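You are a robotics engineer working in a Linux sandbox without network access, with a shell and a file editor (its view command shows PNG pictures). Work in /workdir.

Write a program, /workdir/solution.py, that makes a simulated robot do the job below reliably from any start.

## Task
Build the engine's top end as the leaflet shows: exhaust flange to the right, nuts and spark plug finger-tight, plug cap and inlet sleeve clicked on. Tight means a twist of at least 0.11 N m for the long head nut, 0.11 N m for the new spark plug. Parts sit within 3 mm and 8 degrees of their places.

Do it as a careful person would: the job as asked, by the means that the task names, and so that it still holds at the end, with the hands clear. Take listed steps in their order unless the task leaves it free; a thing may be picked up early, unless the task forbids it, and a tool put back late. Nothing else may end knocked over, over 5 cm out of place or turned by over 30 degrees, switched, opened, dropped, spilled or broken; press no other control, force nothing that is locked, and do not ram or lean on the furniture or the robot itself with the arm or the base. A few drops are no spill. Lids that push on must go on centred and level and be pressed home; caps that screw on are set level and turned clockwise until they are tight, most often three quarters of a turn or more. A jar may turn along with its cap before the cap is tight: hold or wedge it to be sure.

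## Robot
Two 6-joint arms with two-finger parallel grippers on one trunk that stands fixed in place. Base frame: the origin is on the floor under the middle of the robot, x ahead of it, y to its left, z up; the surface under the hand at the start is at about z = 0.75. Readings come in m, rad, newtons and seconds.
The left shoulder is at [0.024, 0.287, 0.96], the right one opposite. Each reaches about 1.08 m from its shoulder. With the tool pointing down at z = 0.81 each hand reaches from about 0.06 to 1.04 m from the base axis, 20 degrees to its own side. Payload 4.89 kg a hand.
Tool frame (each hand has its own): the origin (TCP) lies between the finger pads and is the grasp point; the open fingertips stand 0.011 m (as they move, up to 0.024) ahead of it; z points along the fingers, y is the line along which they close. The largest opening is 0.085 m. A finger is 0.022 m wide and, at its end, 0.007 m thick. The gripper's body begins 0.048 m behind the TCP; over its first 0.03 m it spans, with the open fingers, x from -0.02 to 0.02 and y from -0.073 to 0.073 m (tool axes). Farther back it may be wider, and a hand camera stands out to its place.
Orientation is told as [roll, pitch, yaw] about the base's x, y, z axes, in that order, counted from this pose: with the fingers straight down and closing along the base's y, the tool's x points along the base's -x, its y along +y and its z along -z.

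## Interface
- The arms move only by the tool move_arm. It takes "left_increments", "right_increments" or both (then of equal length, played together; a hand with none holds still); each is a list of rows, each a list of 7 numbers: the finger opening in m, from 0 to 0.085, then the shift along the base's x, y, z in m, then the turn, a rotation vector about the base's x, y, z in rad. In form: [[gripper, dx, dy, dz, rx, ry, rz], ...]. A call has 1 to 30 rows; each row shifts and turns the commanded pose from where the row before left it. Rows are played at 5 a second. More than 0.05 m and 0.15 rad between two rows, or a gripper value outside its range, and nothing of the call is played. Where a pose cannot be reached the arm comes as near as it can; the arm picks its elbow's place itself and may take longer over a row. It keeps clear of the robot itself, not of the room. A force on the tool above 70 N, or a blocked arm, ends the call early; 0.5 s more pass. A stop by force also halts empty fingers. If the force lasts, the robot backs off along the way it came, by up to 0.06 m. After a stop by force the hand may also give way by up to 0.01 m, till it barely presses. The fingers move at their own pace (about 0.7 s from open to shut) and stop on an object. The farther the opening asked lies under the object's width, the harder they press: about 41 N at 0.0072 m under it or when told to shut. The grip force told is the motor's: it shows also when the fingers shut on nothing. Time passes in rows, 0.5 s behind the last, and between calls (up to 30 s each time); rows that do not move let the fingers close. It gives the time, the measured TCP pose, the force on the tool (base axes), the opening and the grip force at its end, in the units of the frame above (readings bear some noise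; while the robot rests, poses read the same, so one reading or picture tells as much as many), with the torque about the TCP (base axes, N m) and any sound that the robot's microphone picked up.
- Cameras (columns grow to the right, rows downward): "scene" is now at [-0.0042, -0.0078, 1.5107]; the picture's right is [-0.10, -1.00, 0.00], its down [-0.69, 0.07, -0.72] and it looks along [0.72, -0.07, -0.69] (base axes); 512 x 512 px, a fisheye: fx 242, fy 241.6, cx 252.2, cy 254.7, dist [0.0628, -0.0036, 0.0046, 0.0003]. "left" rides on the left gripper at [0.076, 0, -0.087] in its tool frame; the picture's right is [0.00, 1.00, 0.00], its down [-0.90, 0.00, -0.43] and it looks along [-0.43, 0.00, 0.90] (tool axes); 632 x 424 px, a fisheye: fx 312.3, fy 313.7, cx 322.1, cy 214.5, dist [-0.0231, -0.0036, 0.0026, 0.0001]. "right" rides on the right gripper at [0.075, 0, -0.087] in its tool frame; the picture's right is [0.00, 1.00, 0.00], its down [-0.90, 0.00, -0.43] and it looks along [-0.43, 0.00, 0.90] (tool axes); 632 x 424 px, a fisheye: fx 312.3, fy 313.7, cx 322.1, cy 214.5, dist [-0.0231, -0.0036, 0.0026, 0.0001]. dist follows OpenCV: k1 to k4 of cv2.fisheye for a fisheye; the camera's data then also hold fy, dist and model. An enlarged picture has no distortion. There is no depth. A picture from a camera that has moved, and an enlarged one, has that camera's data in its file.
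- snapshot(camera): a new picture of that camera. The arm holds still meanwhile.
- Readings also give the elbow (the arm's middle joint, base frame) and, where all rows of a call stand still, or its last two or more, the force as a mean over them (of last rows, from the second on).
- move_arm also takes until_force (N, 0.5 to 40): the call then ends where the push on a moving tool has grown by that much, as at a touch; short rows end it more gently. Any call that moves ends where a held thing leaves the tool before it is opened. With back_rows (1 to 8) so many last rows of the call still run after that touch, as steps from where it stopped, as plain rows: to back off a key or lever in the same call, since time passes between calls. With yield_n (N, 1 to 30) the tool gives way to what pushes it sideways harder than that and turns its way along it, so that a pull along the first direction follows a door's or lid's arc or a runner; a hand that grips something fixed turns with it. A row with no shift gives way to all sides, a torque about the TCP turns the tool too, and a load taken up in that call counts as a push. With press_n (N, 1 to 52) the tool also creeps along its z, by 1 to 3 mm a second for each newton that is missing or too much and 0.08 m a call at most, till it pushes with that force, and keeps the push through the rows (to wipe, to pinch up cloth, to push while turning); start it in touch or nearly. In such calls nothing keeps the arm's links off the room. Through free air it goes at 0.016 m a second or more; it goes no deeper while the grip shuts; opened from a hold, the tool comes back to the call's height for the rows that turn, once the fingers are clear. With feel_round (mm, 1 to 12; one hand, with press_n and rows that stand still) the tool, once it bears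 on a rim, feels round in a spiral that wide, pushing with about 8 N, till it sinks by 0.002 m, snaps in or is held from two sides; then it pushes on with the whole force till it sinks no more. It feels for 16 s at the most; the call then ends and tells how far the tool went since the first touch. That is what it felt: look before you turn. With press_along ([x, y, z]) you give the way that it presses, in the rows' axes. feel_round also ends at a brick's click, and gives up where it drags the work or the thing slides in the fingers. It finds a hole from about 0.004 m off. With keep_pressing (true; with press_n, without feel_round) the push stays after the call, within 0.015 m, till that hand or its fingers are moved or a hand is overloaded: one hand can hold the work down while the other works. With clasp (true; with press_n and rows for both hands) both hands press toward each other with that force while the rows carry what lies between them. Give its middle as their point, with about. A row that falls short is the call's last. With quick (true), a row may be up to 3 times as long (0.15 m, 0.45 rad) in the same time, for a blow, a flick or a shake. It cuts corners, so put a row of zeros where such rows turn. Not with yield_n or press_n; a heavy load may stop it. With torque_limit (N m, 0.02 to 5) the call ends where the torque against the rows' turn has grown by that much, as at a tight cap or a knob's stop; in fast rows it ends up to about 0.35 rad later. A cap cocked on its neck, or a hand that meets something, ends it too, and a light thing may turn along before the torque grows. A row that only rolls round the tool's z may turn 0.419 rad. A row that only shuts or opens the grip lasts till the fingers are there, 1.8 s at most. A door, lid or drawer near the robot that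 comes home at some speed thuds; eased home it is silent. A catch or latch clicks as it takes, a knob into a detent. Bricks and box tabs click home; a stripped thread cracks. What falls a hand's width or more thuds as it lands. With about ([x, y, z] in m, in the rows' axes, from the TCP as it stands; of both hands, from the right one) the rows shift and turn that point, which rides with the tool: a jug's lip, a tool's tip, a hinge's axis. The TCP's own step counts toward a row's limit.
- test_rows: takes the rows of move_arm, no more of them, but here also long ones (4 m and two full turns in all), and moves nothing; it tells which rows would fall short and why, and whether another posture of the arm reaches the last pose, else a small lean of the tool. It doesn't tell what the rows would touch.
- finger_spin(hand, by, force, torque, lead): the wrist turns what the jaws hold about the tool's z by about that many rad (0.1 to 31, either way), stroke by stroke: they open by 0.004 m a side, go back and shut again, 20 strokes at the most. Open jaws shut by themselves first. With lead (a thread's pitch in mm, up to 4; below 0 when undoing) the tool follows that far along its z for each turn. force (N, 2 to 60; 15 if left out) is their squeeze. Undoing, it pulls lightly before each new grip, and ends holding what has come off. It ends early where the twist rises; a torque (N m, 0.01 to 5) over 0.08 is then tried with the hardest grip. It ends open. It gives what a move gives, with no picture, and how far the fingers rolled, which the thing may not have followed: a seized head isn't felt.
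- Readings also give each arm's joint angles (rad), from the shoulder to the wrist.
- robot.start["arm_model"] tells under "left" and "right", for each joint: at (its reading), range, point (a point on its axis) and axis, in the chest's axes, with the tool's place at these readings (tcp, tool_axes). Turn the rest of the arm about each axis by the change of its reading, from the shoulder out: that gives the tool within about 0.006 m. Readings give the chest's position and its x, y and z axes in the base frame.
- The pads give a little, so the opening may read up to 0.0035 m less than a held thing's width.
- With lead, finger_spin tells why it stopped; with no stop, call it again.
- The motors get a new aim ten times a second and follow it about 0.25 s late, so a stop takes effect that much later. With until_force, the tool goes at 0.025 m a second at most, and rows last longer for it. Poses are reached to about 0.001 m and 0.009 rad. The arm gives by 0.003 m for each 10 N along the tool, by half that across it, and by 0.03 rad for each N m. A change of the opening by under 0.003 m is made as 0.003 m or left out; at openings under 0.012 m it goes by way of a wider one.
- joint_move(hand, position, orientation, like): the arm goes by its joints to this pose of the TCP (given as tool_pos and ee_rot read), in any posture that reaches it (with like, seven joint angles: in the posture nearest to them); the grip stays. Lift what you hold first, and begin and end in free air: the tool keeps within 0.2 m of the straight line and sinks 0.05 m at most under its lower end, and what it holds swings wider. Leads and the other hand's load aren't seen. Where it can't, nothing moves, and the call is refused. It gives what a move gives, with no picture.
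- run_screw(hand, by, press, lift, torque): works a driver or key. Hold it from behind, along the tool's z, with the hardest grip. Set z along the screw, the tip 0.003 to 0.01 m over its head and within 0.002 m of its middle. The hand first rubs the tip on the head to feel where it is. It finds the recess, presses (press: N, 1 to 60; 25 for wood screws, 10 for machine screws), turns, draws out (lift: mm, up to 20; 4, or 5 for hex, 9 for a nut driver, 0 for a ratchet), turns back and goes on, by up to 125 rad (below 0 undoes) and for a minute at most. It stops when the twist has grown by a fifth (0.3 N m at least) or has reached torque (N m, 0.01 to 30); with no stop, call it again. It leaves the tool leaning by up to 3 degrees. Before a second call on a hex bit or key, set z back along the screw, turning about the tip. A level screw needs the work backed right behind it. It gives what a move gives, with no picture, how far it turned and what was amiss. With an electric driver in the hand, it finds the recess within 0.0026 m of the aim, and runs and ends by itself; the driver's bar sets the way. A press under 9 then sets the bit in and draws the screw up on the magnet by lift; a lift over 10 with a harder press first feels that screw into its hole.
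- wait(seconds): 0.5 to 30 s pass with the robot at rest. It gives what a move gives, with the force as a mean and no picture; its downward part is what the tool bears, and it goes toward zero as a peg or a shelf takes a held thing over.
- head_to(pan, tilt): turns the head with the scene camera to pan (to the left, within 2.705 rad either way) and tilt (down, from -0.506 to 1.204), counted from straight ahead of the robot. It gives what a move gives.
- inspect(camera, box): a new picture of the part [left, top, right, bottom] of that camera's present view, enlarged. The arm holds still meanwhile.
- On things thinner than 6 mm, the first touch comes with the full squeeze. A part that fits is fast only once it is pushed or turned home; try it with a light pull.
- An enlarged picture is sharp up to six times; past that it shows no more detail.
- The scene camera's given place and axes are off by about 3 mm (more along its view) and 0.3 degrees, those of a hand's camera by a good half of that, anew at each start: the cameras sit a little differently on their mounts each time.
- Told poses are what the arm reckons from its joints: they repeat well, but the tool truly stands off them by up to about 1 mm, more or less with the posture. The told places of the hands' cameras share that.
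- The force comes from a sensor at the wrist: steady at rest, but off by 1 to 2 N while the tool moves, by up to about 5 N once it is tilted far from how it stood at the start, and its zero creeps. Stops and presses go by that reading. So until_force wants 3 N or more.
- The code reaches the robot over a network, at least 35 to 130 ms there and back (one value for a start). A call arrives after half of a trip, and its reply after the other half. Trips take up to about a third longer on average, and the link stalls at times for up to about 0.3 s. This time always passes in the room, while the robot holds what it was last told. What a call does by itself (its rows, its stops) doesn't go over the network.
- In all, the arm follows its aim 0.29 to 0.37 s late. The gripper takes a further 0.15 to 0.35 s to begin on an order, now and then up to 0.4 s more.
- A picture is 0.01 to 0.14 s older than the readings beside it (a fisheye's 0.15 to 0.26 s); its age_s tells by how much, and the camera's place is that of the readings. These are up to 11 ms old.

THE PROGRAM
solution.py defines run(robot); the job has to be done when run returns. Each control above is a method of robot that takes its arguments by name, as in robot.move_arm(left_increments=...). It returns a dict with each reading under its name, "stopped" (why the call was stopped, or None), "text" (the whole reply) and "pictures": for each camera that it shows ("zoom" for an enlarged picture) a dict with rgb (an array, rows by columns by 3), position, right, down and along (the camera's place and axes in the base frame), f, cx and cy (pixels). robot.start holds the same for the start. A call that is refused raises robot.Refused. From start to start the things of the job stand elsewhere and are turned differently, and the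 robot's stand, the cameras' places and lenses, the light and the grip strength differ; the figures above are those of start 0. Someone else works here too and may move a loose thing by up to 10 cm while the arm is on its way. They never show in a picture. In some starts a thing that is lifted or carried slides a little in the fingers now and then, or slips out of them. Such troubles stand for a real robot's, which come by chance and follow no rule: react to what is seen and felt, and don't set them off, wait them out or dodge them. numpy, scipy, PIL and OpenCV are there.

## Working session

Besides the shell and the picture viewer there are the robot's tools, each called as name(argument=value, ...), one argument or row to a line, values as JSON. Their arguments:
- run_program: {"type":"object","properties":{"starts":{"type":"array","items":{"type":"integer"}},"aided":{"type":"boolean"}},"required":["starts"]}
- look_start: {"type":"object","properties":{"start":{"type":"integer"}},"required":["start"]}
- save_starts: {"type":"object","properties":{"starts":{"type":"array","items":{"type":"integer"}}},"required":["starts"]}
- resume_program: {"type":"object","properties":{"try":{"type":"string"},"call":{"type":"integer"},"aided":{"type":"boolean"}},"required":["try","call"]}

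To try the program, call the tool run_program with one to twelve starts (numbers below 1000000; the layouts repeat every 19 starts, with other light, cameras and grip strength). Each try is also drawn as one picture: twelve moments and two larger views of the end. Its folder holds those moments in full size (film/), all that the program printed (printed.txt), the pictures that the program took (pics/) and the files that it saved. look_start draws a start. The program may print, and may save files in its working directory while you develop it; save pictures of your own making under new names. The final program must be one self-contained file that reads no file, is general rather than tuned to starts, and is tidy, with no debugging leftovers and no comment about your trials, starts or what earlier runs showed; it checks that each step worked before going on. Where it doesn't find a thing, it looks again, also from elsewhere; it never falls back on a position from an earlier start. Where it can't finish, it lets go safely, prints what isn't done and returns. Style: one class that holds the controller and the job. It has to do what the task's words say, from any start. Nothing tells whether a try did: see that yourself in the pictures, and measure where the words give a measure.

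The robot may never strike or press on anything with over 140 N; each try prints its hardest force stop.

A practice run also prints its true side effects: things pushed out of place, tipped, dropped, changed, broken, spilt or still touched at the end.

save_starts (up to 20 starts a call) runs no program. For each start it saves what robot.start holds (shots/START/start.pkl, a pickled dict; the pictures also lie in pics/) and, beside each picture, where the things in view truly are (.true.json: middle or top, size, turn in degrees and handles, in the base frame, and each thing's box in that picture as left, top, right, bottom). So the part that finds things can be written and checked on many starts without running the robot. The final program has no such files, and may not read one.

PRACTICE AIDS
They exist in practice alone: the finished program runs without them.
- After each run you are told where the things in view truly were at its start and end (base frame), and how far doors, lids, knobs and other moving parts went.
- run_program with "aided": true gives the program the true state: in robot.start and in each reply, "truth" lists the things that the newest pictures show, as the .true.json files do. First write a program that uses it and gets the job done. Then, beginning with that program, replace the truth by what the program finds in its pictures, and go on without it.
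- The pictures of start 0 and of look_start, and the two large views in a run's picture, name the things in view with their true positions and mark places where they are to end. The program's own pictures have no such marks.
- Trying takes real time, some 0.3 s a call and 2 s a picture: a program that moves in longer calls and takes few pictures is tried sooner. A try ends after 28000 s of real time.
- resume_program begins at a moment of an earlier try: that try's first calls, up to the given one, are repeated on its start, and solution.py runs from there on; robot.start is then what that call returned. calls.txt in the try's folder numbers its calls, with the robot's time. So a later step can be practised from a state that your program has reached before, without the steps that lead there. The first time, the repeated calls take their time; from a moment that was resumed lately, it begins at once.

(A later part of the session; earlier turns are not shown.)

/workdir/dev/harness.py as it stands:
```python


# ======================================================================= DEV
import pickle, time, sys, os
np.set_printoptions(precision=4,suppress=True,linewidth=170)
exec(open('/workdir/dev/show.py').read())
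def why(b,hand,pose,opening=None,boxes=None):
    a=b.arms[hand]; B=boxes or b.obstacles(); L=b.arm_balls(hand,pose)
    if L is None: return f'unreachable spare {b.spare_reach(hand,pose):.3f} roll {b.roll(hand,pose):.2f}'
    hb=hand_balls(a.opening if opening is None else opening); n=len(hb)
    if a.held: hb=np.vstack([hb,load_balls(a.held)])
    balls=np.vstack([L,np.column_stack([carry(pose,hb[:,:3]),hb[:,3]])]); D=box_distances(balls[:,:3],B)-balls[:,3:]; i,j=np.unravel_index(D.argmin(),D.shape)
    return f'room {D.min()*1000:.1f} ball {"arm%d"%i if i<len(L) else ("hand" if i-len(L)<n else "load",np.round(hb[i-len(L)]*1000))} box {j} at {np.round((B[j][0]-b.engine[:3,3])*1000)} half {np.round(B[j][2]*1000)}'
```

```bash
cd /workdir && ls && wc -l src/*.py && cat build.sh
```

```text
__pycache__
build.sh
dev
pics
runs
shots
solution.py
src
start0
truth.py
    48 src/0_head.py
   238 src/a_geo.py
    85 src/b_space.py
   360 src/c1_kinds.py
   190 src/c2_find.py
   309 src/d_control.py
    86 src/e1_station.py
    74 src/e2_survey.py
   110 src/f_plan.py
   193 src/g_handle.py
   286 src/h_fit.py
  1979 total
#!/bin/bash
# build.sh            -> final solution.py
# build.sh dev/x.py   -> solution.py = sources + dev harness + xbase + x.py
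cd /workdir
cat src/*.py > /tmp/core.py
if [ -n "$1" ]; then cat /tmp/core.py dev/harness.py dev/xbase.py "$1" > solution.py; else cp /tmp/core.py solution.py; fi
python3 -m py_compile solution.py && wc -l solution.py
```

```bash
cd /workdir && cat src/0_head.py src/a_geo.py src/b_space.py
```

```text
"""Builds the top end of the engine with two arms, guided by the cameras and by touch.

Every part has an edge model. A part is found by matching its model in a plan view, measured by
fitting the model to close pictures, measured again in the fingers, put in its place under a force
guard, and looked at once more before the next step. Lengths are metres; MM marks millimetres.
"""
import itertools
import re
from types import SimpleNamespace

import cv2
import numpy as np
from scipy.spatial.transform import Rotation

MM = 0.001
UP = np.array([0.0, 0.0, 1.0])
HANDS = ("left", "right")
BENCH_HEIGHT = 0.75
WIDE_OPEN = 0.085
ROLL_LIMIT = 2.95
FAINT_EDGE = 0.02
EDGE_NOISE = 0.5 * MM
FAIR_FIT = 0.3
SEATED_FIT = 0.42
GOOD_FIT = 0.55
QUARTERS = [(1, 1), (-1, 1), (-1, -1), (1, -1)]
PICK_PLAY = 9 * MM
RELEASE_PLAY = 5 * MM
HOVER = 22 * MM
BERTH = 0.02
WIDE_BERTH = 0.05
LACK_COSTS = (800, 2200)
EDGE_MARGIN = 0.12
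THREAD_PITCH = 1.25
FINGER_TIGHT = 0.2
TIGHT_ENOUGH = 0.15
PRESSING = 22.0
ATTEMPTS = 10


class Setback(Exception):
    """A step went wrong in a way that another attempt may put right."""


class Unfinished(Exception):
    """The job cannot go on."""


# ---------------------------------------------------------------- geometry

def unit(v):
    v = np.asarray(v, float)
    return v / np.maximum(np.linalg.norm(v, axis=-1, keepdims=True), 1e-12)


def wrap(angle, period=2 * np.pi):
    return (angle + period / 2) % period - period / 2


def heading(angle):
    return np.array([np.cos(angle), np.sin(angle), 0.0])


def turn(vector):
    return cv2.Rodrigues(np.asarray(vector, float))[0]


def turn_between(a, b):
    """The rotation vector that takes orientation a to orientation b."""
    return Rotation.from_matrix(b @ a.T).as_rotvec()


def angle_between(a, b):
    return float(np.arccos(np.clip(unit(a) @ unit(b), -1, 1)))


def swing(a, b):
    """The shortest rotation vector from direction a to direction b."""
    return unit(np.cross(a, b)) * angle_between(a, b)


def frame(position=(0, 0, 0), axes=np.eye(3)):
    pose = np.eye(4)
    pose[:3, :3], pose[:3, 3] = axes, position
    return pose


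def upright(position, yaw=0.0):
    return frame(position, turn(UP * yaw))


def lying(position, yaw):
    """A pose whose z axis lies level along the heading, with its x axis up."""
    along = heading(yaw)
    return frame(position, np.column_stack([UP, np.cross(along, UP), along]))


def downward(position, yaw=0.0, lean=0.0):
    """A tool pose with the camera on the side of the heading; lean tips the hand to that side."""
    return frame(position, turn(UP * yaw) @ turn([0, lean, 0]) @ np.diag([1.0, -1.0, -1.0]))


def shifted(pose, by):
    return frame(pose[:3, 3] + by, pose[:3, :3])


def carry(pose, points):
    return np.asarray(points, float) @ pose[:3, :3].T + pose[:3, 3]


def yaw_of(pose):
    return float(np.arctan2(pose[1, 0], pose[0, 0]))


def inverse(pose):
    return frame(-pose[:3, :3].T @ pose[:3, 3], pose[:3, :3].T)


# ---------------------------------------------------------------- pictures

def make_view(picture):
    axes = np.column_stack([picture["right"], picture["down"], picture["along"]])
    return SimpleNamespace(
        image=cv2.GaussianBlur(picture["rgb"].astype(np.float32) / 255, (0, 0), 0.7),
        pose=frame(picture["position"], Rotation.from_matrix(axes).as_matrix()), dist=picture.get("dist"), fingers=[],
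        focal=np.array([picture["f"], picture.get("fy", picture["f"])]), centre=np.array([picture["cx"], picture["cy"]]))


def remounted(view, change):
    """The view as it would be with the lens shifted and turned on its mount."""
    return SimpleNamespace(**{**vars(view), "pose": view.lens @ change @ inverse(view.lens) @ view.pose})


def project(view, points):
    local = (np.asarray(points, float) - view.pose[:3, 3]) @ view.pose[:3, :3]
    if view.dist is None:
        scale = 1 / np.maximum(local[..., 2], 1e-3)
    else:
        radius = np.maximum(np.hypot(local[..., 0], local[..., 1]), 1e-9)
        angle = np.arctan2(radius, local[..., 2])
        scale = angle * np.polyval([*view.dist[::-1], 1], angle ** 2) / radius
    return local[..., :2] * scale[..., None] * view.focal + view.centre


def sample(view, pixels):
    """Colours at an array (rows, columns, 2) of pixel places; NaN outside the picture."""
    pixels = np.clip(pixels, -9, 9999).astype(np.float32)
    return cv2.remap(view.image, pixels[..., 0], pixels[..., 1], cv2.INTER_LINEAR,
                     borderMode=cv2.BORDER_CONSTANT, borderValue=(np.nan,) * 3)


def in_picture(view, points):
    pixels = project(view, points)
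    return ((pixels > 2) & (pixels < np.array(view.image.shape[1::-1]) - 3)).all(-1)


def plan_grid(pose, half, step):
    """Points of a square patch in the xy plane of a pose; rows run along x, columns along y."""
    count = int(round(half / step))
    line = np.arange(-count, count + 1) * step
    x, y = np.meshgrid(line, line, indexing="ij")
    return carry(pose, np.stack([x, y, np.zeros_like(x)], -1))


# ---------------------------------------------------------------- edge models
# An edge set has rows of (point, tangent, shade). Shade +1 or -1 asks for the brighter side to
# lie right or left of the tangent as the camera sees it; 0 takes either.

def ring(radius, z=0.0, x=0.0, y=0.0, shade=0, count=32, arc=(0, 2 * np.pi)):
    """A circle about z; seen from above, shade +1 means brighter outside."""
    a = arc[0] + (np.arange(count) + 0.5) * (arc[1] - arc[0]) / count
    c, s, one = np.cos(a), np.sin(a), np.ones(count)
    return np.column_stack([x + radius * c, y + radius * s, z * one, -s, c, 0 * one, shade * one])


def line(a, b, shade=0, count=12):
    a, b = np.asarray(a, float), np.asarray(b, float)
    points = a + np.outer((np.arange(count) + 0.5) / count, b - a)
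    return np.column_stack([points, np.tile([*unit(b - a), shade], (count, 1))])


def outline(corners, z, shade=0, count=12, trim=0.0):
    """The sides of a polygon given counter-clockwise, each cut short by trim at both ends."""
    corners = np.column_stack([corners, np.full(len(corners), z)])
    return np.vstack([line(a + trim * unit(b - a), b - trim * unit(b - a), shade, count)
                      for a, b in zip(corners, np.roll(corners, -1, 0))])


def flanks(eye, radius, low, high, x=0.0, y=0.0, shade=0, count=10):
    """The two outlines of a cylinder along z as seen from eye; shade +1 means brighter outside."""
    bearing = np.arctan2(eye[1] - y, eye[0] - x)
    spread = np.arccos(radius / max(np.hypot(eye[0] - x, eye[1] - y), 1.5 * radius))
    right, left = ([x + radius * np.cos(a), y + radius * np.sin(a)] for a in (bearing + spread, bearing - spread))
    return np.vstack([line([*right, low], [*right, high], shade, count), line([*left, high], [*left, low], shade, count)])


def placed(pose, edges):
    return np.column_stack([carry(pose, edges[:, :3]), edges[:, 3:6] @ pose[:3, :3].T, edges[:, 6]])


def edge_pixels(view, edges):
    """Where edges fall in a picture, their normals there, and pixels per metre at each."""
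    at = project(view, edges[:, :3])
    along = unit(project(view, edges[:, :3] + 1e-4 * edges[:, 3:6]) - at)
    scale = view.focal[0] / np.linalg.norm(edges[:, :3] - view.pose[:3, 3], axis=1)
    return at, np.column_stack([-along[:, 1], along[:, 0]]), scale


def edge_contrast(view, at, normal, shade, offsets):
    """The step in colour across each edge at offsets (pixels) along its normal."""
    along = np.column_stack([normal[:, 1], -normal[:, 0]])
    places = at[:, None] + offsets[..., None] * normal[:, None]
    step = sum(sample(view, places + normal[:, None] + k * along[:, None])
               - sample(view, places - normal[:, None] + k * along[:, None]) for k in (-1.5, 0, 1.5)) / 3
    size = np.nan_to_num(np.linalg.norm(step, axis=-1))
    return np.where(step.sum(-1) * shade[:, None] < 0, 0, size)


def find_edges(view, edges, reach):
    """For each model edge: the nearest clear picture edge within reach, its normal and a weight."""
    at, normal, scale = edge_pixels(view, edges)
    span = np.maximum(reach * scale, 1.5)
    offsets = np.arange(-int(span.max() + 1.5), int(span.max() + 1.5) + 1, dtype=float)
    size = edge_contrast(view, at, normal, edges[:, 6], offsets)
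    before, middle, after = size[:, :-2], size[:, 1:-1], size[:, 2:]
    nearness = np.exp(-0.5 * (offsets[1:-1] / span[:, None] / 0.7) ** 2) * (abs(offsets[1:-1]) <= span[:, None] + 0.5)
    merit = np.sqrt(middle) * nearness * ((middle >= before) & (middle > after))
    rows, best = np.arange(len(at)), merit.argmax(1)
    b, m, a = before[rows, best], middle[rows, best], after[rows, best]
    offset = offsets[1:-1][best] + np.clip(0.5 * (a - b) / np.maximum(2 * m - a - b, 1e-6), -0.5, 0.5)
    weight = np.clip((m - FAINT_EDGE) / (3 * FAINT_EDGE), 0, 1) * (merit[rows, best] > 0)
    return at + offset[:, None] * normal, normal / scale[:, None], weight


def linearise(scene, values, spread, targets):
    """How far each edge lies from its target along the normal, and how that grows with each value."""
    def misses(trial):
        return np.concatenate([((project(view, edges[:, :3]) - target) * normal).sum(1)
                               for (view, edges), (target, normal, *_) in zip(scene(trial), targets)])

    miss = misses(values)
    return miss, np.column_stack([(misses(values + 1e-3 * nudge) - miss) / 1e-3 for nudge in np.diag(spread)])


def sweep_edges(scene, spread):
    """Try thousands of values within the spread and give those at which most edges show."""
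    pairs = scene(0 * spread)
    pixels = [edge_pixels(view, edges) for view, edges in pairs]
    _, slope = linearise(scene, 0 * spread, spread, [(at, normal / scale[:, None]) for at, normal, scale in pixels])
    size = np.sqrt(np.mean((slope ** 2).sum(1)))
    step = max(0.1 * MM, size / 30)
    offsets = np.arange(-120, 121) * step
    shown = np.vstack([edge_contrast(view, at, normal, edges[:, 6], np.outer(scale, offsets))
                       for (view, edges), (at, normal, scale) in zip(pairs, pixels)])
    shown = np.tanh(shown / (5 * FAINT_EDGE)).astype(np.float32)
    dice = np.random.default_rng(0)
    rows = dice.permutation(len(slope))[:400]
    trials = dice.normal(size=(3000, len(spread)))
    for blur, width in ((0.15, 0.3), (0.08, 0.12), (0.04, 0.05), (0.02, 0)):
        table = cv2.GaussianBlur(shown[rows], (41, 1), max(blur * size / step, 0.5))
        columns = np.clip(np.rint(trials @ slope[rows].T / step).astype(int) + 120, 0, 240)
        scores = table[np.arange(len(rows)), columns].mean(1) - 0.004 * (trials ** 2).sum(1)
        trials = np.repeat(trials[np.argsort(-scores)[:60]], 25, axis=0)
        trials += width * dice.normal(size=trials.shape)
    return trials[0] * spread


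def fit_edges(scene, spread, reaches, sweep=True):
    """Find the values that lay a model's edges on the pictures' edges.

    scene(values) lists (view, edges); spread says how far each value may stray from zero.
    Gives the values and the share of the edges that then have a picture edge close by.
    """
    spread = np.maximum(spread, 1e-7)
    values = sweep_edges(scene, spread) if sweep else 0 * spread
    for reach in np.array(reaches) * MM:
        found = [find_edges(view, edges, reach) for view, edges in scene(values)]
        weight = np.concatenate([w for _, _, w in found])
        miss, slope = linearise(scene, values, spread, found)
        step = np.zeros(len(spread))
        for width in (reach, reach / 2, reach / 3, reach / 3):
            trust = weight / (1 + ((miss + slope @ step) / width) ** 2) ** 2 / EDGE_NOISE ** 2
            step = -np.linalg.solve(slope.T @ (slope * trust[:, None]) + np.eye(len(spread)),
                                    slope.T @ (trust * miss) + values / spread)
        values = values + step * spread
    return values, float(np.mean((abs(miss + slope @ step) < 0.6 * reach) * np.minimum(2 * weight, 1)))


# ---------------------------------------------------------------- room for the hand

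def box(pose, low, high, corner=0.0):
    """A box between two corners (mm) in a pose, its upright edges rounded by corner."""
    low, high = np.array(low) * MM, np.array(high) * MM
    return carry(pose, (low + high) / 2), pose[:3, :3], (high - low) / 2, corner * MM


def box_distances(points, boxes):
    """Signed distances, points by boxes."""
    def outside(a, b):
        return np.hypot(np.maximum(a, 0), np.maximum(b, 0)) + np.minimum(np.maximum(a, b), 0)

    middle, axes, half, corner = (np.array(column) for column in zip(*boxes))
    x, y, z = (abs((points[None] - middle[:, None]) @ axes) - half[:, None]).T
    return outside(outside(x + corner, y + corner) - corner, z)


def hidden(points, eye, boxes):
    """Which points the boxes, taken with square corners, hide from an eye."""
    covered = np.zeros(len(points), bool)
    for middle, axes, half, _ in boxes:
        start, way = (eye - middle) @ axes, (points - eye) @ axes + 1e-12
        a, b = (-half - start) / way, (half - start) / way
        covered |= np.maximum(np.minimum(a, b).max(1), 0) < np.minimum(np.maximum(a, b).min(1), 0.998)
    return covered


def clearances(balls, boxes):
    return box_distances(balls[:, :3], boxes).min(1) - balls[:, 3]


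def tip_reach(opening):
    """How far the fingertips stand ahead of the TCP."""
    return float(np.interp(opening / MM, [0, 12, 25, 40, 60, 85], [24.3, 24.3, 23.8, 22.5, 18.7, 11.0])) * MM


def lowest_tip(tool):
    """The height of the fingertips' lowest corner."""
    return carry(tool, [[x, 0, tip_reach(0.02)] for x in (-0.011, 0.011)])[:, 2].min()


def hand_balls(opening):
    """The gripper with its camera as balls (x, y, z, radius) in the tool frame."""
    half, tip = opening / 2 / MM, tip_reach(opening) / MM
    balls = [(0, 0, -118, 39), (0, 0, -155, 39), (0, 0, -195, 41), (-42, 0, -92, 17), (-42, 0, -108, 17),
             (82, 0, -97, 21), (55, 0, -114, 10), (0, 0, -68, 22)]
    for side in (-1, 1):
        for x in (-7.5, 0, 7.5):
            balls += [(x, side * (half + 3.5), tip - back, 3.5) for back in (3.5, 9, 16, 24, 32)]
        for x in (-5, 5):
            balls += [(x, side * (half + 7), tip - back, 6.5) for back in (12, 22, 32)]
            balls += [(x, side * (half + out), tip - 45, 10) for out in (9, 22)]
            balls += [(x, side * (half / 2 + 38), tip / 2 - 57, 11), (x, side * 64, -68 - half / 3, 11)]
        balls += [(0, side * 20, -48, 20), (0, side * 30, -80, 21)]
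    return np.array(balls) * MM


def finger_boxes(tool, opening):
    """The fingers and their links, for what they hide from the camera."""
    half, tip = opening / 2 / MM, tip_reach(opening) / MM
    return [box(tool, (-x, min(side * inner, side * outer), tip - far), (x, max(side * inner, side * outer), tip - near))
            for side in (-1, 1) for x, inner, outer, near, far in
            ((11.5, half + 0.6, half + 8, 0, 40), (9, half + 6, half + 14, 5, 40), (20, half + 1, half + 50, 36, 110))]


def finger_edges(opening):
    """The borders of the grey strip that each finger shows the camera, in the tool frame."""
    half, tip = opening / 2 / MM, tip_reach(opening) / MM
    found = []
    for side in (-1, 1):
        inner, outer = side * (half + 1.4), side * (half + 6.5)
        found += [line([11, inner, tip - 36], [11, inner, tip - 6], side, 40),
                  line([11, outer, tip - 16], [11, outer, tip - 36], side, 40),
                  line([11, outer - side, tip - 37.4], [11, inner + side, tip - 37.4], side, 60)]
    return np.vstack(found) * [MM, MM, MM, 1, 1, 1, 1]


def unhidden(edges, eye, inside):
    """The edges from which the way to the eye does not pass through a solid."""
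    steps = np.geomspace(0.8, 130, 36) * MM
    points = edges[:, None, :3] + unit(eye - edges[:, :3])[:, None] * steps[:, None]
    return edges[~inside(points.reshape(-1, 3)).reshape(len(edges), -1).any(1)]
```

```bash
cd /workdir && cat src/c1_kinds.py
```

```text
# ---------------------------------------------------------------- the parts, in millimetres
# A shape gives its edges as seen from an eye, tells which points lie inside it, and lists the
# boxes (low corner, high corner, rounding) that it fills.

def square(half):
    return [(a * half, b * half) for a, b in QUARTERS]


def hexagon(flat):
    return [flat / np.cos(np.pi / 6) * heading(np.pi / 6 + k * np.pi / 3)[:2] for k in range(6)]


def stud_holes(radius, z, shade=0):
    return np.vstack([ring(radius, z, x, y, shade, 16) for x, y in square(32.5)])


def post(radius, low, high, x=0.0, y=0.0):
    return (x - radius, y - radius, low), (x + radius, y + radius, high), radius


def slab(half, low, high):
    return (-half, -half, low), (half, half, high), 10


def turned_shape(sections, bore=0.0, depth=np.inf, mouth=None):
    """Sections (top, radius, is a hexagon) stacked along z, bored from a mouth at the bottom to a depth."""
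    tops = np.array([section[0] for section in sections], float)
    height = tops[-1]

    def edges(eye):
        found = [ring(radius, z) for radius, z in ((mouth or bore, 0), (bore, height)) if bore and z < depth]
        for low, (high, radius, six) in zip([0, *tops], sections):
            count = int(2 + (high - low) / 1.5)
            if six:
                found += [outline(hexagon(radius), z, count=5) for z in (low, high)]
                found += [line([*corner, low], [*corner, high], count=count) for corner in hexagon(radius)]
            else:
                found += [ring(radius, z, count=int(20 + 2 * radius)) for z in (low, high)]
                found += [flanks(eye, radius, low, high, count=count)]
        return np.vstack(found)

    def inside(points):
        radius, six = np.array(sections, float)[np.minimum(np.searchsorted(tops, points[:, 2]), len(tops) - 1), 1:].T
        out = np.hypot(points[:, 0], points[:, 1])
        flat = abs(points @ np.transpose([heading(k * np.pi / 3) for k in range(3)])).max(1)
        return ((np.where(six, flat, out) < radius - 0.15) & (abs(points[:, 2] - height / 2) < height / 2 - 0.15)
                & ((out > bore + 0.15) | (points[:, 2] > depth) | (bore == 0)))

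    return dict(edges=edges, inside=inside, solids=[post(radius * (1.155 if six else 1), low, high)
                                                    for low, (high, radius, six) in zip([0, *tops], sections)])


def polished(shape, cone):
    """A tube whose sides mirror their surroundings: from within cone of its axis only the nearer end shows."""
    def edges(eye):
        found = shape["edges"](eye)
        if abs(unit(eye)[2]) < np.cos(cone):
            return found
        return found[found[:, 2] == (found[:, 2].max() if eye[2] > 0 else 0)]

    return {**shape, "edges": edges}


def gasket_shape(bore, hole):
    found = np.vstack([outline(square(45), 1.5, count=20, trim=12), ring(bore, 1.5, count=64), stud_holes(hole, 1.5)])
    return dict(edges=lambda eye: found, inside=lambda points: points[:, 2] < 0, solids=[slab(45, 0, 1.5)])


def barrel_shape():
    found = np.vstack([outline(square(45), 70, -1, 20, trim=12), ring(28.5, 69, shade=1, count=64), stud_holes(6.05, 70, 1)])
    return dict(edges=lambda eye: found, inside=lambda points: points[:, 2] < 0,
                solids=[slab(52, 0, 65), slab(45, 0, 70), ((40, -18, 15), (66, 18, 52), 0)])


def head_shape():
    fins = [(x, y, 16.5) for x in (-15, -7.5, 0, 7.5, 15) for y in (-33.5, 33.5)]
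    fins += [(side * x, 0, 15.3) for x in (20, 27.3, 34.6, 42, 49.3) for side in (-1, 1)]
    found = np.vstack([outline(square(52), 12, count=20, trim=15), stud_holes(4.6, 15, 1), stud_holes(10.2, 15),
                       ring(7.4, 18, shade=1), ring(12.7, 18),
                       *[line([x + side * 1.2, y - half, 30], [x + side * 1.2, y + half, 30], count=3)
                         for x, y, half in fins for side in (-1, 1)]])
    middle, half = np.array([(x, y) for x, y, _ in fins]), np.array([(1.1, half) for _, _, half in fins])

    def inside(points):
        return (points[:, 2] < 29.8) & (abs(points[:, None, :2] - middle) < half).all(-1).any(-1)

    groups = [((x - wide, y - long, 0), (x + wide, y + long, 30), 0) for side in (-1, 1)
              for x, y, wide, long in ((0, side * 33.5, 16.2, 16.5), (side * 34.65, 0, 15.85, 15.3))]
    return dict(edges=lambda eye: found, inside=inside, solids=[slab(52, 0, 11.5), *groups])


def engine_shape():
    fixed = np.vstack([outline([(77.8, 95.7), (-107.6, 95.7), (-107.6, -95.7), (77.8, -95.7)], 3.6, count=24),
                       outline(square(46), 48, -1, 16, trim=12), ring(25.65, 110, shade=-1, count=48),
                       ring(11.1, 53.4, -82, shade=1), ring(13.6, 53.4, -82), stud_holes(3, 153)])

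    def inside(points):
        x, y, z = points.T
        return ((np.hypot(x, y) < 26) & (z < 109)) | ((abs(x) < 60) & (abs(y) < 50) & (z < 40)) | (
            (np.hypot(x + 82, y) < 17) & (z < 50))

    solids = [((-108, -96, 0), (78, 96, 3.6), 0), ((-57, -86, 0), (-34, 86, 17), 0), ((34, -86, 0), (57, 86, 17), 0),
              ((-102, -22, 0), (0, 22, 42), 0), ((-65, -55, 0), (65, 55, 36), 0), slab(46, 0, 48),
              post(13.6, 0, 53.4, -82), post(27.5, 0, 110), *[post(4, 0, 153, x, y) for x, y in square(32.5)]]
    return dict(edges=lambda eye: np.vstack([fixed, *[flanks(eye, 3.95, low, high, x, y, shade) for x, y in square(32.5)
                                                     for low, high, shade in ((100, 135, 1), (141, 151, 0))]]),
                inside=inside, solids=solids)


# ---------------------------------------------------------------- grips

def pinch(point, width, yaw=0.0, lean=0.0, cant=0.0, cost=0.0):
    """A grip: the tool in the part's frame, with the middle of the fingertips at a point."""
    tips = downward(np.array(point) * MM, yaw, lean) @ frame(axes=turn([cant, 0, 0]))
    return SimpleNamespace(tool=tips @ frame([0, 0, -tip_reach(width * MM)]), width=width * MM, cost=cost + abs(lean) + abs(cant))


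def top_grips(depth, width, yaws=(0.0,), x=0.0, y=0.0, leans=(0, -0.12, 0.12, -0.25, 0.25), cants=(0,), cost=0.0):
    """Grips from above whose lowest finger corner stands at the height depth."""
    return [pinch((x, y, depth + 11 * abs(np.sin(lean))), width, yaw, lean, cant, cost)
            for yaw, lean, cant in itertools.product(yaws, leans, cants)]


def side_grips(length, lies_at, *places):
    """Grips on a part that lies on its side. Those that lean towards its top can stand it up;
    the others, and those on its two ends, serve to take it out of a tight place."""
    def depth(slant):
        return min(lies_at - 0.9 - 11 * abs(np.sin(slant)), 7)

    grips = []
    for rank, (along, width) in enumerate(places):
        grips += [pinch((-depth(slant), 0, along), width, np.pi, slant - np.pi / 2, cost=rank) for slant in (0.44, 0.52, 0.0, -0.3, -0.5)]
        grips += [pinch((-2, 0, along), width, np.pi, -np.pi / 2, cost=rank + 0.3)]
    for side, aside in itertools.product((-1, 1), (0, -6, 6)):
        grip = pinch((aside, 0, -depth(0)), length, cost=3 + abs(aside) / 20)
        grip.tool = frame([0, 0, length / 2 * MM], np.array([[0, 0, 1], [side, 0, 0], [0, side, 0]])) @ grip.tool
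        grips.append(grip)
    return grips


def moved(grip, aside, deeper=0.0):
    """The grip with the tool shifted along its own x and z."""
    grip.tool = grip.tool @ frame(np.array([aside, 0, deeper]) * MM)
    return grip


def corner_grips(width, yaws=(0.0,), x=0.0):
    """Steep grips for a thin part that lies on the bench: only the corners of the pads get low enough beside it."""
    return [moved(pinch((x, 0, 0), width, yaw, lean, cost=cost), 11.8) for yaw in yaws for lean, cost in ((-0.8, 0), (-0.65, 0.6))]


def web_grips(bore):
    """Grips on a gasket's web, with one finger in the bore."""
    inner = np.sqrt(bore ** 2 - 11 ** 2)
    return [grip for aside in (0, -3, 3) for grip in
            top_grips(-6, 45 - inner, SIDEWAYS, -(45 + inner) / 2, aside, (0,) if aside else (0, -0.15, 0.15),
                      (0, -0.11, 0.11, -0.2, 0.2), abs(aside) / 3)] + corner_grips(45 - bore, SIDEWAYS, -(45 + bore) / 2)


def rim_grips():
    """Grips across a washer, with the fingers mostly to one side of it. The steep ones suit a washer that leans."""
    return [moved(pinch((0, 0, 1.2), 19, 0, lean), aside, 4.2)
            for aside in (-7, 7) for lean in (0, -0.12, 0.12, -0.35, 0.35, -0.65, 0.65)] + corner_grips(19)


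def wall_grips():
    return [grip for k in range(4) for grip in
            top_grips(61, 25.7, np.add(SIDEWAYS, k * np.pi / 2), *(39.15 * heading(k * np.pi / 2)[:2]))]


def kind(name, shape, grips, count=1, period=0.0, lies=None, reversible=False, squeeze=12.0, spare=4.0, pokes=(), hue=None):
    """A sort of part.

    It looks the same after a turn by period (0: any turn). If it can lie on its side, lies is the height
    of its axis, followed by where along it to grip and its width there, the best place first. A grip still
    holds if taken higher by spare. pokes are ways to press on it with the fingertips. hue is a tone axis
    and the least amount by which the part outdoes steel along it.
    """
    low, high = np.min([s[0] for s in shape["solids"]], 0) * MM, np.max([s[1] for s in shape["solids"]], 0) * MM
    return SimpleNamespace(name=name, grips=grips, count=count, period=period, reversible=reversible, pokes=pokes, hue=hue,
                           side_grips=lies and side_grips(high[2] / MM, *lies), lies_at=lies and lies[0] * MM, squeeze=squeeze * MM,
                           spare=spare * MM, low=low, high=high, height=high[2], radius=np.hypot(high[0], high[2] / 2), **shape)


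SIDEWAYS = (-np.pi / 2, np.pi / 2)
ENGINE = kind("engine", engine_shape(), [], period=2 * np.pi)
DOWEL = kind("hollow dowel", polished(turned_shape([(16, 5.6, False)], 4.4), 0.72),
             top_grips(2.5, 11.5, leans=(-0.45, -0.55)) + top_grips(5, 11.5, leans=[0], cost=1),
             2, lies=(5.75, (11, 11.5)), reversible=True)
FOOT_GASKET = kind("green foot gasket", gasket_shape(29.3, 6.2), web_grips(29.3), period=np.pi / 2, squeeze=3, spare=7,
                   pokes=[pinch((47, 0, 2), 0, 0, lean) for lean in (0.25, 0.35)], hue=(1, 0.13))
BARREL = kind("cylinder barrel", barrel_shape(), wall_grips(), period=2 * np.pi)
FLANGE = kind("exhaust flange", turned_shape([(10.3, 13.5, False), (14.3, 17.9, False)]), [])
HEAD_GASKET = kind("copper head gasket", gasket_shape(28.8, 4.5), web_grips(28.8), period=np.pi / 2, squeeze=7, spare=7, hue=(0, 0.4))
HEAD = kind("cylinder head", head_shape(), top_grips(18, 32.4, SIDEWAYS, y=30) + top_grips(18, 30.6, (0, np.pi), x=31, cost=0.1),
            period=np.pi)
WASHER = kind("head washer", turned_shape([(2.4, 9.5, False)], 4.6), rim_grips(), 4, squeeze=3.5)
NUT = kind("long head nut", polished(turned_shape([(24, 6.5, True)], 4.2), 0.33), top_grips(14.5, 13, [np.pi / 2], leans=[0]),
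           4, period=np.pi / 3, lies=(6.5, (12, 15)), reversible=True)
PLUG = kind("new spark plug", turned_shape([(12, 7, False), (17, 10, False), (27, 10.5, True), (59, 5.9, False), (66, 3, False)]),
            top_grips(31, 11.8, [np.pi / 2], leans=[0]), period=np.pi / 3, lies=(10.5, (42, 11.8), (21, 24)))
CAP = kind("red plug cap", turned_shape([(35, 10, False), (46, 5.5, False)], 6.3, 30), top_grips(14, 20), lies=(10, (20, 20)), squeeze=8,
           pokes=top_grips(46, 0, leans=(0, -0.06, 0.06)))
SLEEVE = kind("inlet sleeve", turned_shape([(top, 18.4 if top < 13 else 17.3, False) for top in (2.7, 9, 12, 21.7, 28, 32)], 12.9, mouth=15.7),
              top_grips(13, 35), lies=(18.4, (16, 35)), squeeze=4, pokes=top_grips(32, 23, leans=(0, -0.06, 0.06)))
KINDS = [DOWEL, FOOT_GASKET, BARREL, HEAD_GASKET, HEAD, WASHER, NUT, PLUG, CAP, SLEEVE]

# The bench, the walls, the shelves and the holders that are fixed beside the engine, in its frame.
GASKET_RACK = (-144, 290, 0), (85, 378, 3)
WASHER_RAIL = (-143, -156, 0), (35, -142, 12)
PLUG_BLOCK = (-134, -361, 0), (-94, -321, 20)
BENCH = (-192, -660, -50), (410, 452, 0)
BOARDS = [GASKET_RACK, ((-143, -164, 0), (35, -134, 3)), ENGINE.solids[0][:2]]
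HOLDERS = [*BOARDS[:2], ((-144, 308, 0), (85, 316, 12)), ((-144, 352, 0), (85, 360, 12)), WASHER_RAIL, PLUG_BLOCK]
WALLS = [((-600, -775, -750), (600, -675, 1500)), ((430, -700, -750), (530, 1200, 1500)), ((-35, 460, -750), (450, 1500, 1500))]


# ---------------------------------------------------------------- the leaflet

def step(sort, place, height, entry=153, let_go=None, free=None, yaw=0.0, finish="set", guide=ENGINE):
    """A part's seat in the engine's frame.

    Its bottom first meets its guide at the height entry. The hand goes no lower with it than let_go.
    If it is to be screwed or clicked on, it first has to sink to the height free without force.
    """
    sunk = free or let_go or height
    return SimpleNamespace(kind=sort, pose=upright(np.array([*place, height]) * MM, yaw), finish=finish, guide=guide,
                           entry=(entry - height) * MM, let_go=((let_go or height) - height) * MM, free=(sunk - height) * MM,
                           beyond=(sunk - height if finish == "click" else 0 if let_go else 3) * MM)


MIDDLE, STUDS = (0, 0), square(32.5)
LEAFLET = [step(DOWEL, STUDS[1], 48), step(DOWEL, STUDS[3], 48),
           step(FOOT_GASKET, MIDDLE, 48, let_go=118),
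           step(BARREL, MIDDLE, 49.5, yaw=-np.pi / 2),
           step(HEAD_GASKET, MIDDLE, 119.5, let_go=127.5),
           step(HEAD, MIDDLE, 121, let_go=131, yaw=np.pi / 2),
           *[step(WASHER, stud, 136, let_go=149.5) for stud in STUDS],
           *[step(NUT, STUDS[k], 138.4, free=150, finish="screw") for k in (0, 2, 1, 3)],
           step(PLUG, MIDDLE, 128, entry=139, free=136, finish="screw", guide=HEAD),
           step(CAP, MIDDLE, 168, entry=194, free=180, finish="click", guide=PLUG),
           step(SLEEVE, (-82, 0), 44, entry=53.4, free=50, finish="click")]


def seat_for(sort):
    return next(seat for seat in LEAFLET if seat.kind is sort)


# ---------------------------------------------------------------- measuring parts

def middle_of(sort, pose):
    return carry(pose, [0, 0, sort.height / 2])


def solids(sort, pose):
    return [box(pose, *solid) for solid in sort.solids]


def is_large(sort):
    return sort.high[0] > 0.04


def is_lying(pose):
    return bool(abs(pose[2, 2]) < 0.7)


def is_upright(pose):
    return bool(pose[2, 2] >= 0.7)


def is_home(seat, pose):
    miss = (pose - seat.pose)[:3, 3]
    twist = wrap(yaw_of(pose) - yaw_of(seat.pose), seat.kind.period) if is_large(seat.kind) else 0
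    return (np.linalg.norm(miss[:2]) < 2.5 * MM and abs(miss[2]) < (3 if seat.finish == "set" else 4) * MM
            and angle_between(pose[:3, 2], UP) < 0.09 and abs(twist) < 0.12)


def end_for_end(sort, pose):
    return pose @ frame([0, 0, sort.height], turn([np.pi, 0, 0]))


def likenesses(sort, pose):
    """The poses in which a part looks as it does in this one."""
    if is_lying(pose):
        return [pose, end_for_end(sort, pose)][:1 + sort.reversible]
    return [pose @ upright((0, 0, 0), yaw) for yaw in np.arange(0, 6.28, sort.period or np.pi / 12)]


def quarter_turns(pose):
    return [pose @ upright((0, 0, 0), k * np.pi / 2) for k in range(4)]


def mistakable(sort, pose):
    """The poses of a part that a plan view hardly tells from this one."""
    if sort is WASHER and pose[2, 2] < 0.99:
        hinge, foot = unit(swing(UP, pose[:3, 2])), pose[:3, 3] - sort.high[0] * np.hypot(*pose[:2, 2]) * UP
        return [frame(foot + sort.high[0] * np.sin(tilt) * UP, turn(hinge * tilt)) for tilt in (0, 0.25, 0.5, 0.7)]
    return [pose, end_for_end(sort, pose)] if sort is SLEEVE else quarter_turns(pose)[:1 + (sort is HEAD)]


def leanings(sort, pose, eye):
    """Poses in which a large part, propped on something, would look from an eye much as it does lying level."""
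    mark = 0.7 * sort.height
    at = carry(pose, [0, 0, mark])
    for tilt, way, level in itertools.product((0.18, 0.33, 0.48), degrees(0, 360, 45), mistakable(sort, pose)):
        axes = turn(heading(way) * tilt) @ level[:3, :3]
        rise = 1.1 * sort.high[1] * np.sin(tilt) - mark * (1 - np.cos(tilt))
        yield frame(at + (eye - at) * rise / (eye - at)[2] - mark * axes[:, 2], axes)


def load_balls(held):
    """A held part as balls in the tool frame."""
    low, high = held.kind.low, held.kind.high
    radius = min(0.012, (high - low).min() / 2)
    lines = [np.linspace(a + radius, b - radius, int((b - a) / 0.02) + 2) for a, b in zip(low, high)]
    points = carry(held.grip, list(itertools.product(*lines)))
    return np.column_stack([points, np.full(len(points), radius)])


def seen_edges(sort, pose, view, screens=()):
    """A part's edges, in its own frame, that neither itself, the fingers nor other boxes hide."""
    eye = carry(inverse(pose), view.pose[:3, 3])
    edges = sort.edges(eye / MM) * [MM, MM, MM, 1, 1, 1, 1]
    edges = unhidden(edges, eye, lambda points: sort.inside(points / MM))
    return edges[~hidden(carry(pose, edges[:, :3]), view.pose[:3, 3], [*screens, *view.fingers])]


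def nudged(pose, values, axes, pivot):
    """A pose shifted along and turned about the given axes, the turn being about pivot."""
    spin = turn(axes @ values[3:6])
    return frame(pivot + spin @ (pose[:3, 3] - pivot) + axes @ values[:3], spin @ pose[:3, :3])


def fit_part(sort, pose, views, spread, axes=np.eye(3), screens=()):
    """The pose of a part that suits the pictures best, and how well. spread: three shifts, three turns."""
    spread = np.array(spread, float)
    for share in (1, 0.6, 0.3):
        seen = [(view, seen_edges(sort, pose, view, screens)) for view in views]
        seen = [(view, edges[in_picture(view, carry(pose, edges[:, :3]))]) for view, edges in seen]
        seen = [(view, edges) for view, edges in seen if len(edges) > 12]
        if not seen:
            return pose, 0.0
        start, pivot = pose, middle_of(sort, pose)

        def scene(values):
            return [(view, placed(nudged(start, values, axes, pivot), edges)) for view, edges in seen]

        values, quality = fit_edges(scene, share * spread, (0.7, 0.5, 0.4), sweep=share > 0.5)
        pose = nudged(start, values, axes, pivot)
    return pose, quality


def flange_side(pose, view):
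    """A barrel's pose, turned by quarters to where a picture shows its exhaust flange, and by what margin."""
    shown = [(fit_part(FLANGE, way @ lying([52 * MM, 0, 34 * MM], 0), [view], [0.5 * MM] * 3 + [0] * 3, screens=solids(BARREL, way)[:2])[1], way)
             for way in quarter_turns(pose)]
    shown.sort(key=lambda side: -side[0])
    return shown[0][1], shown[0][0] - shown[1][0]
```

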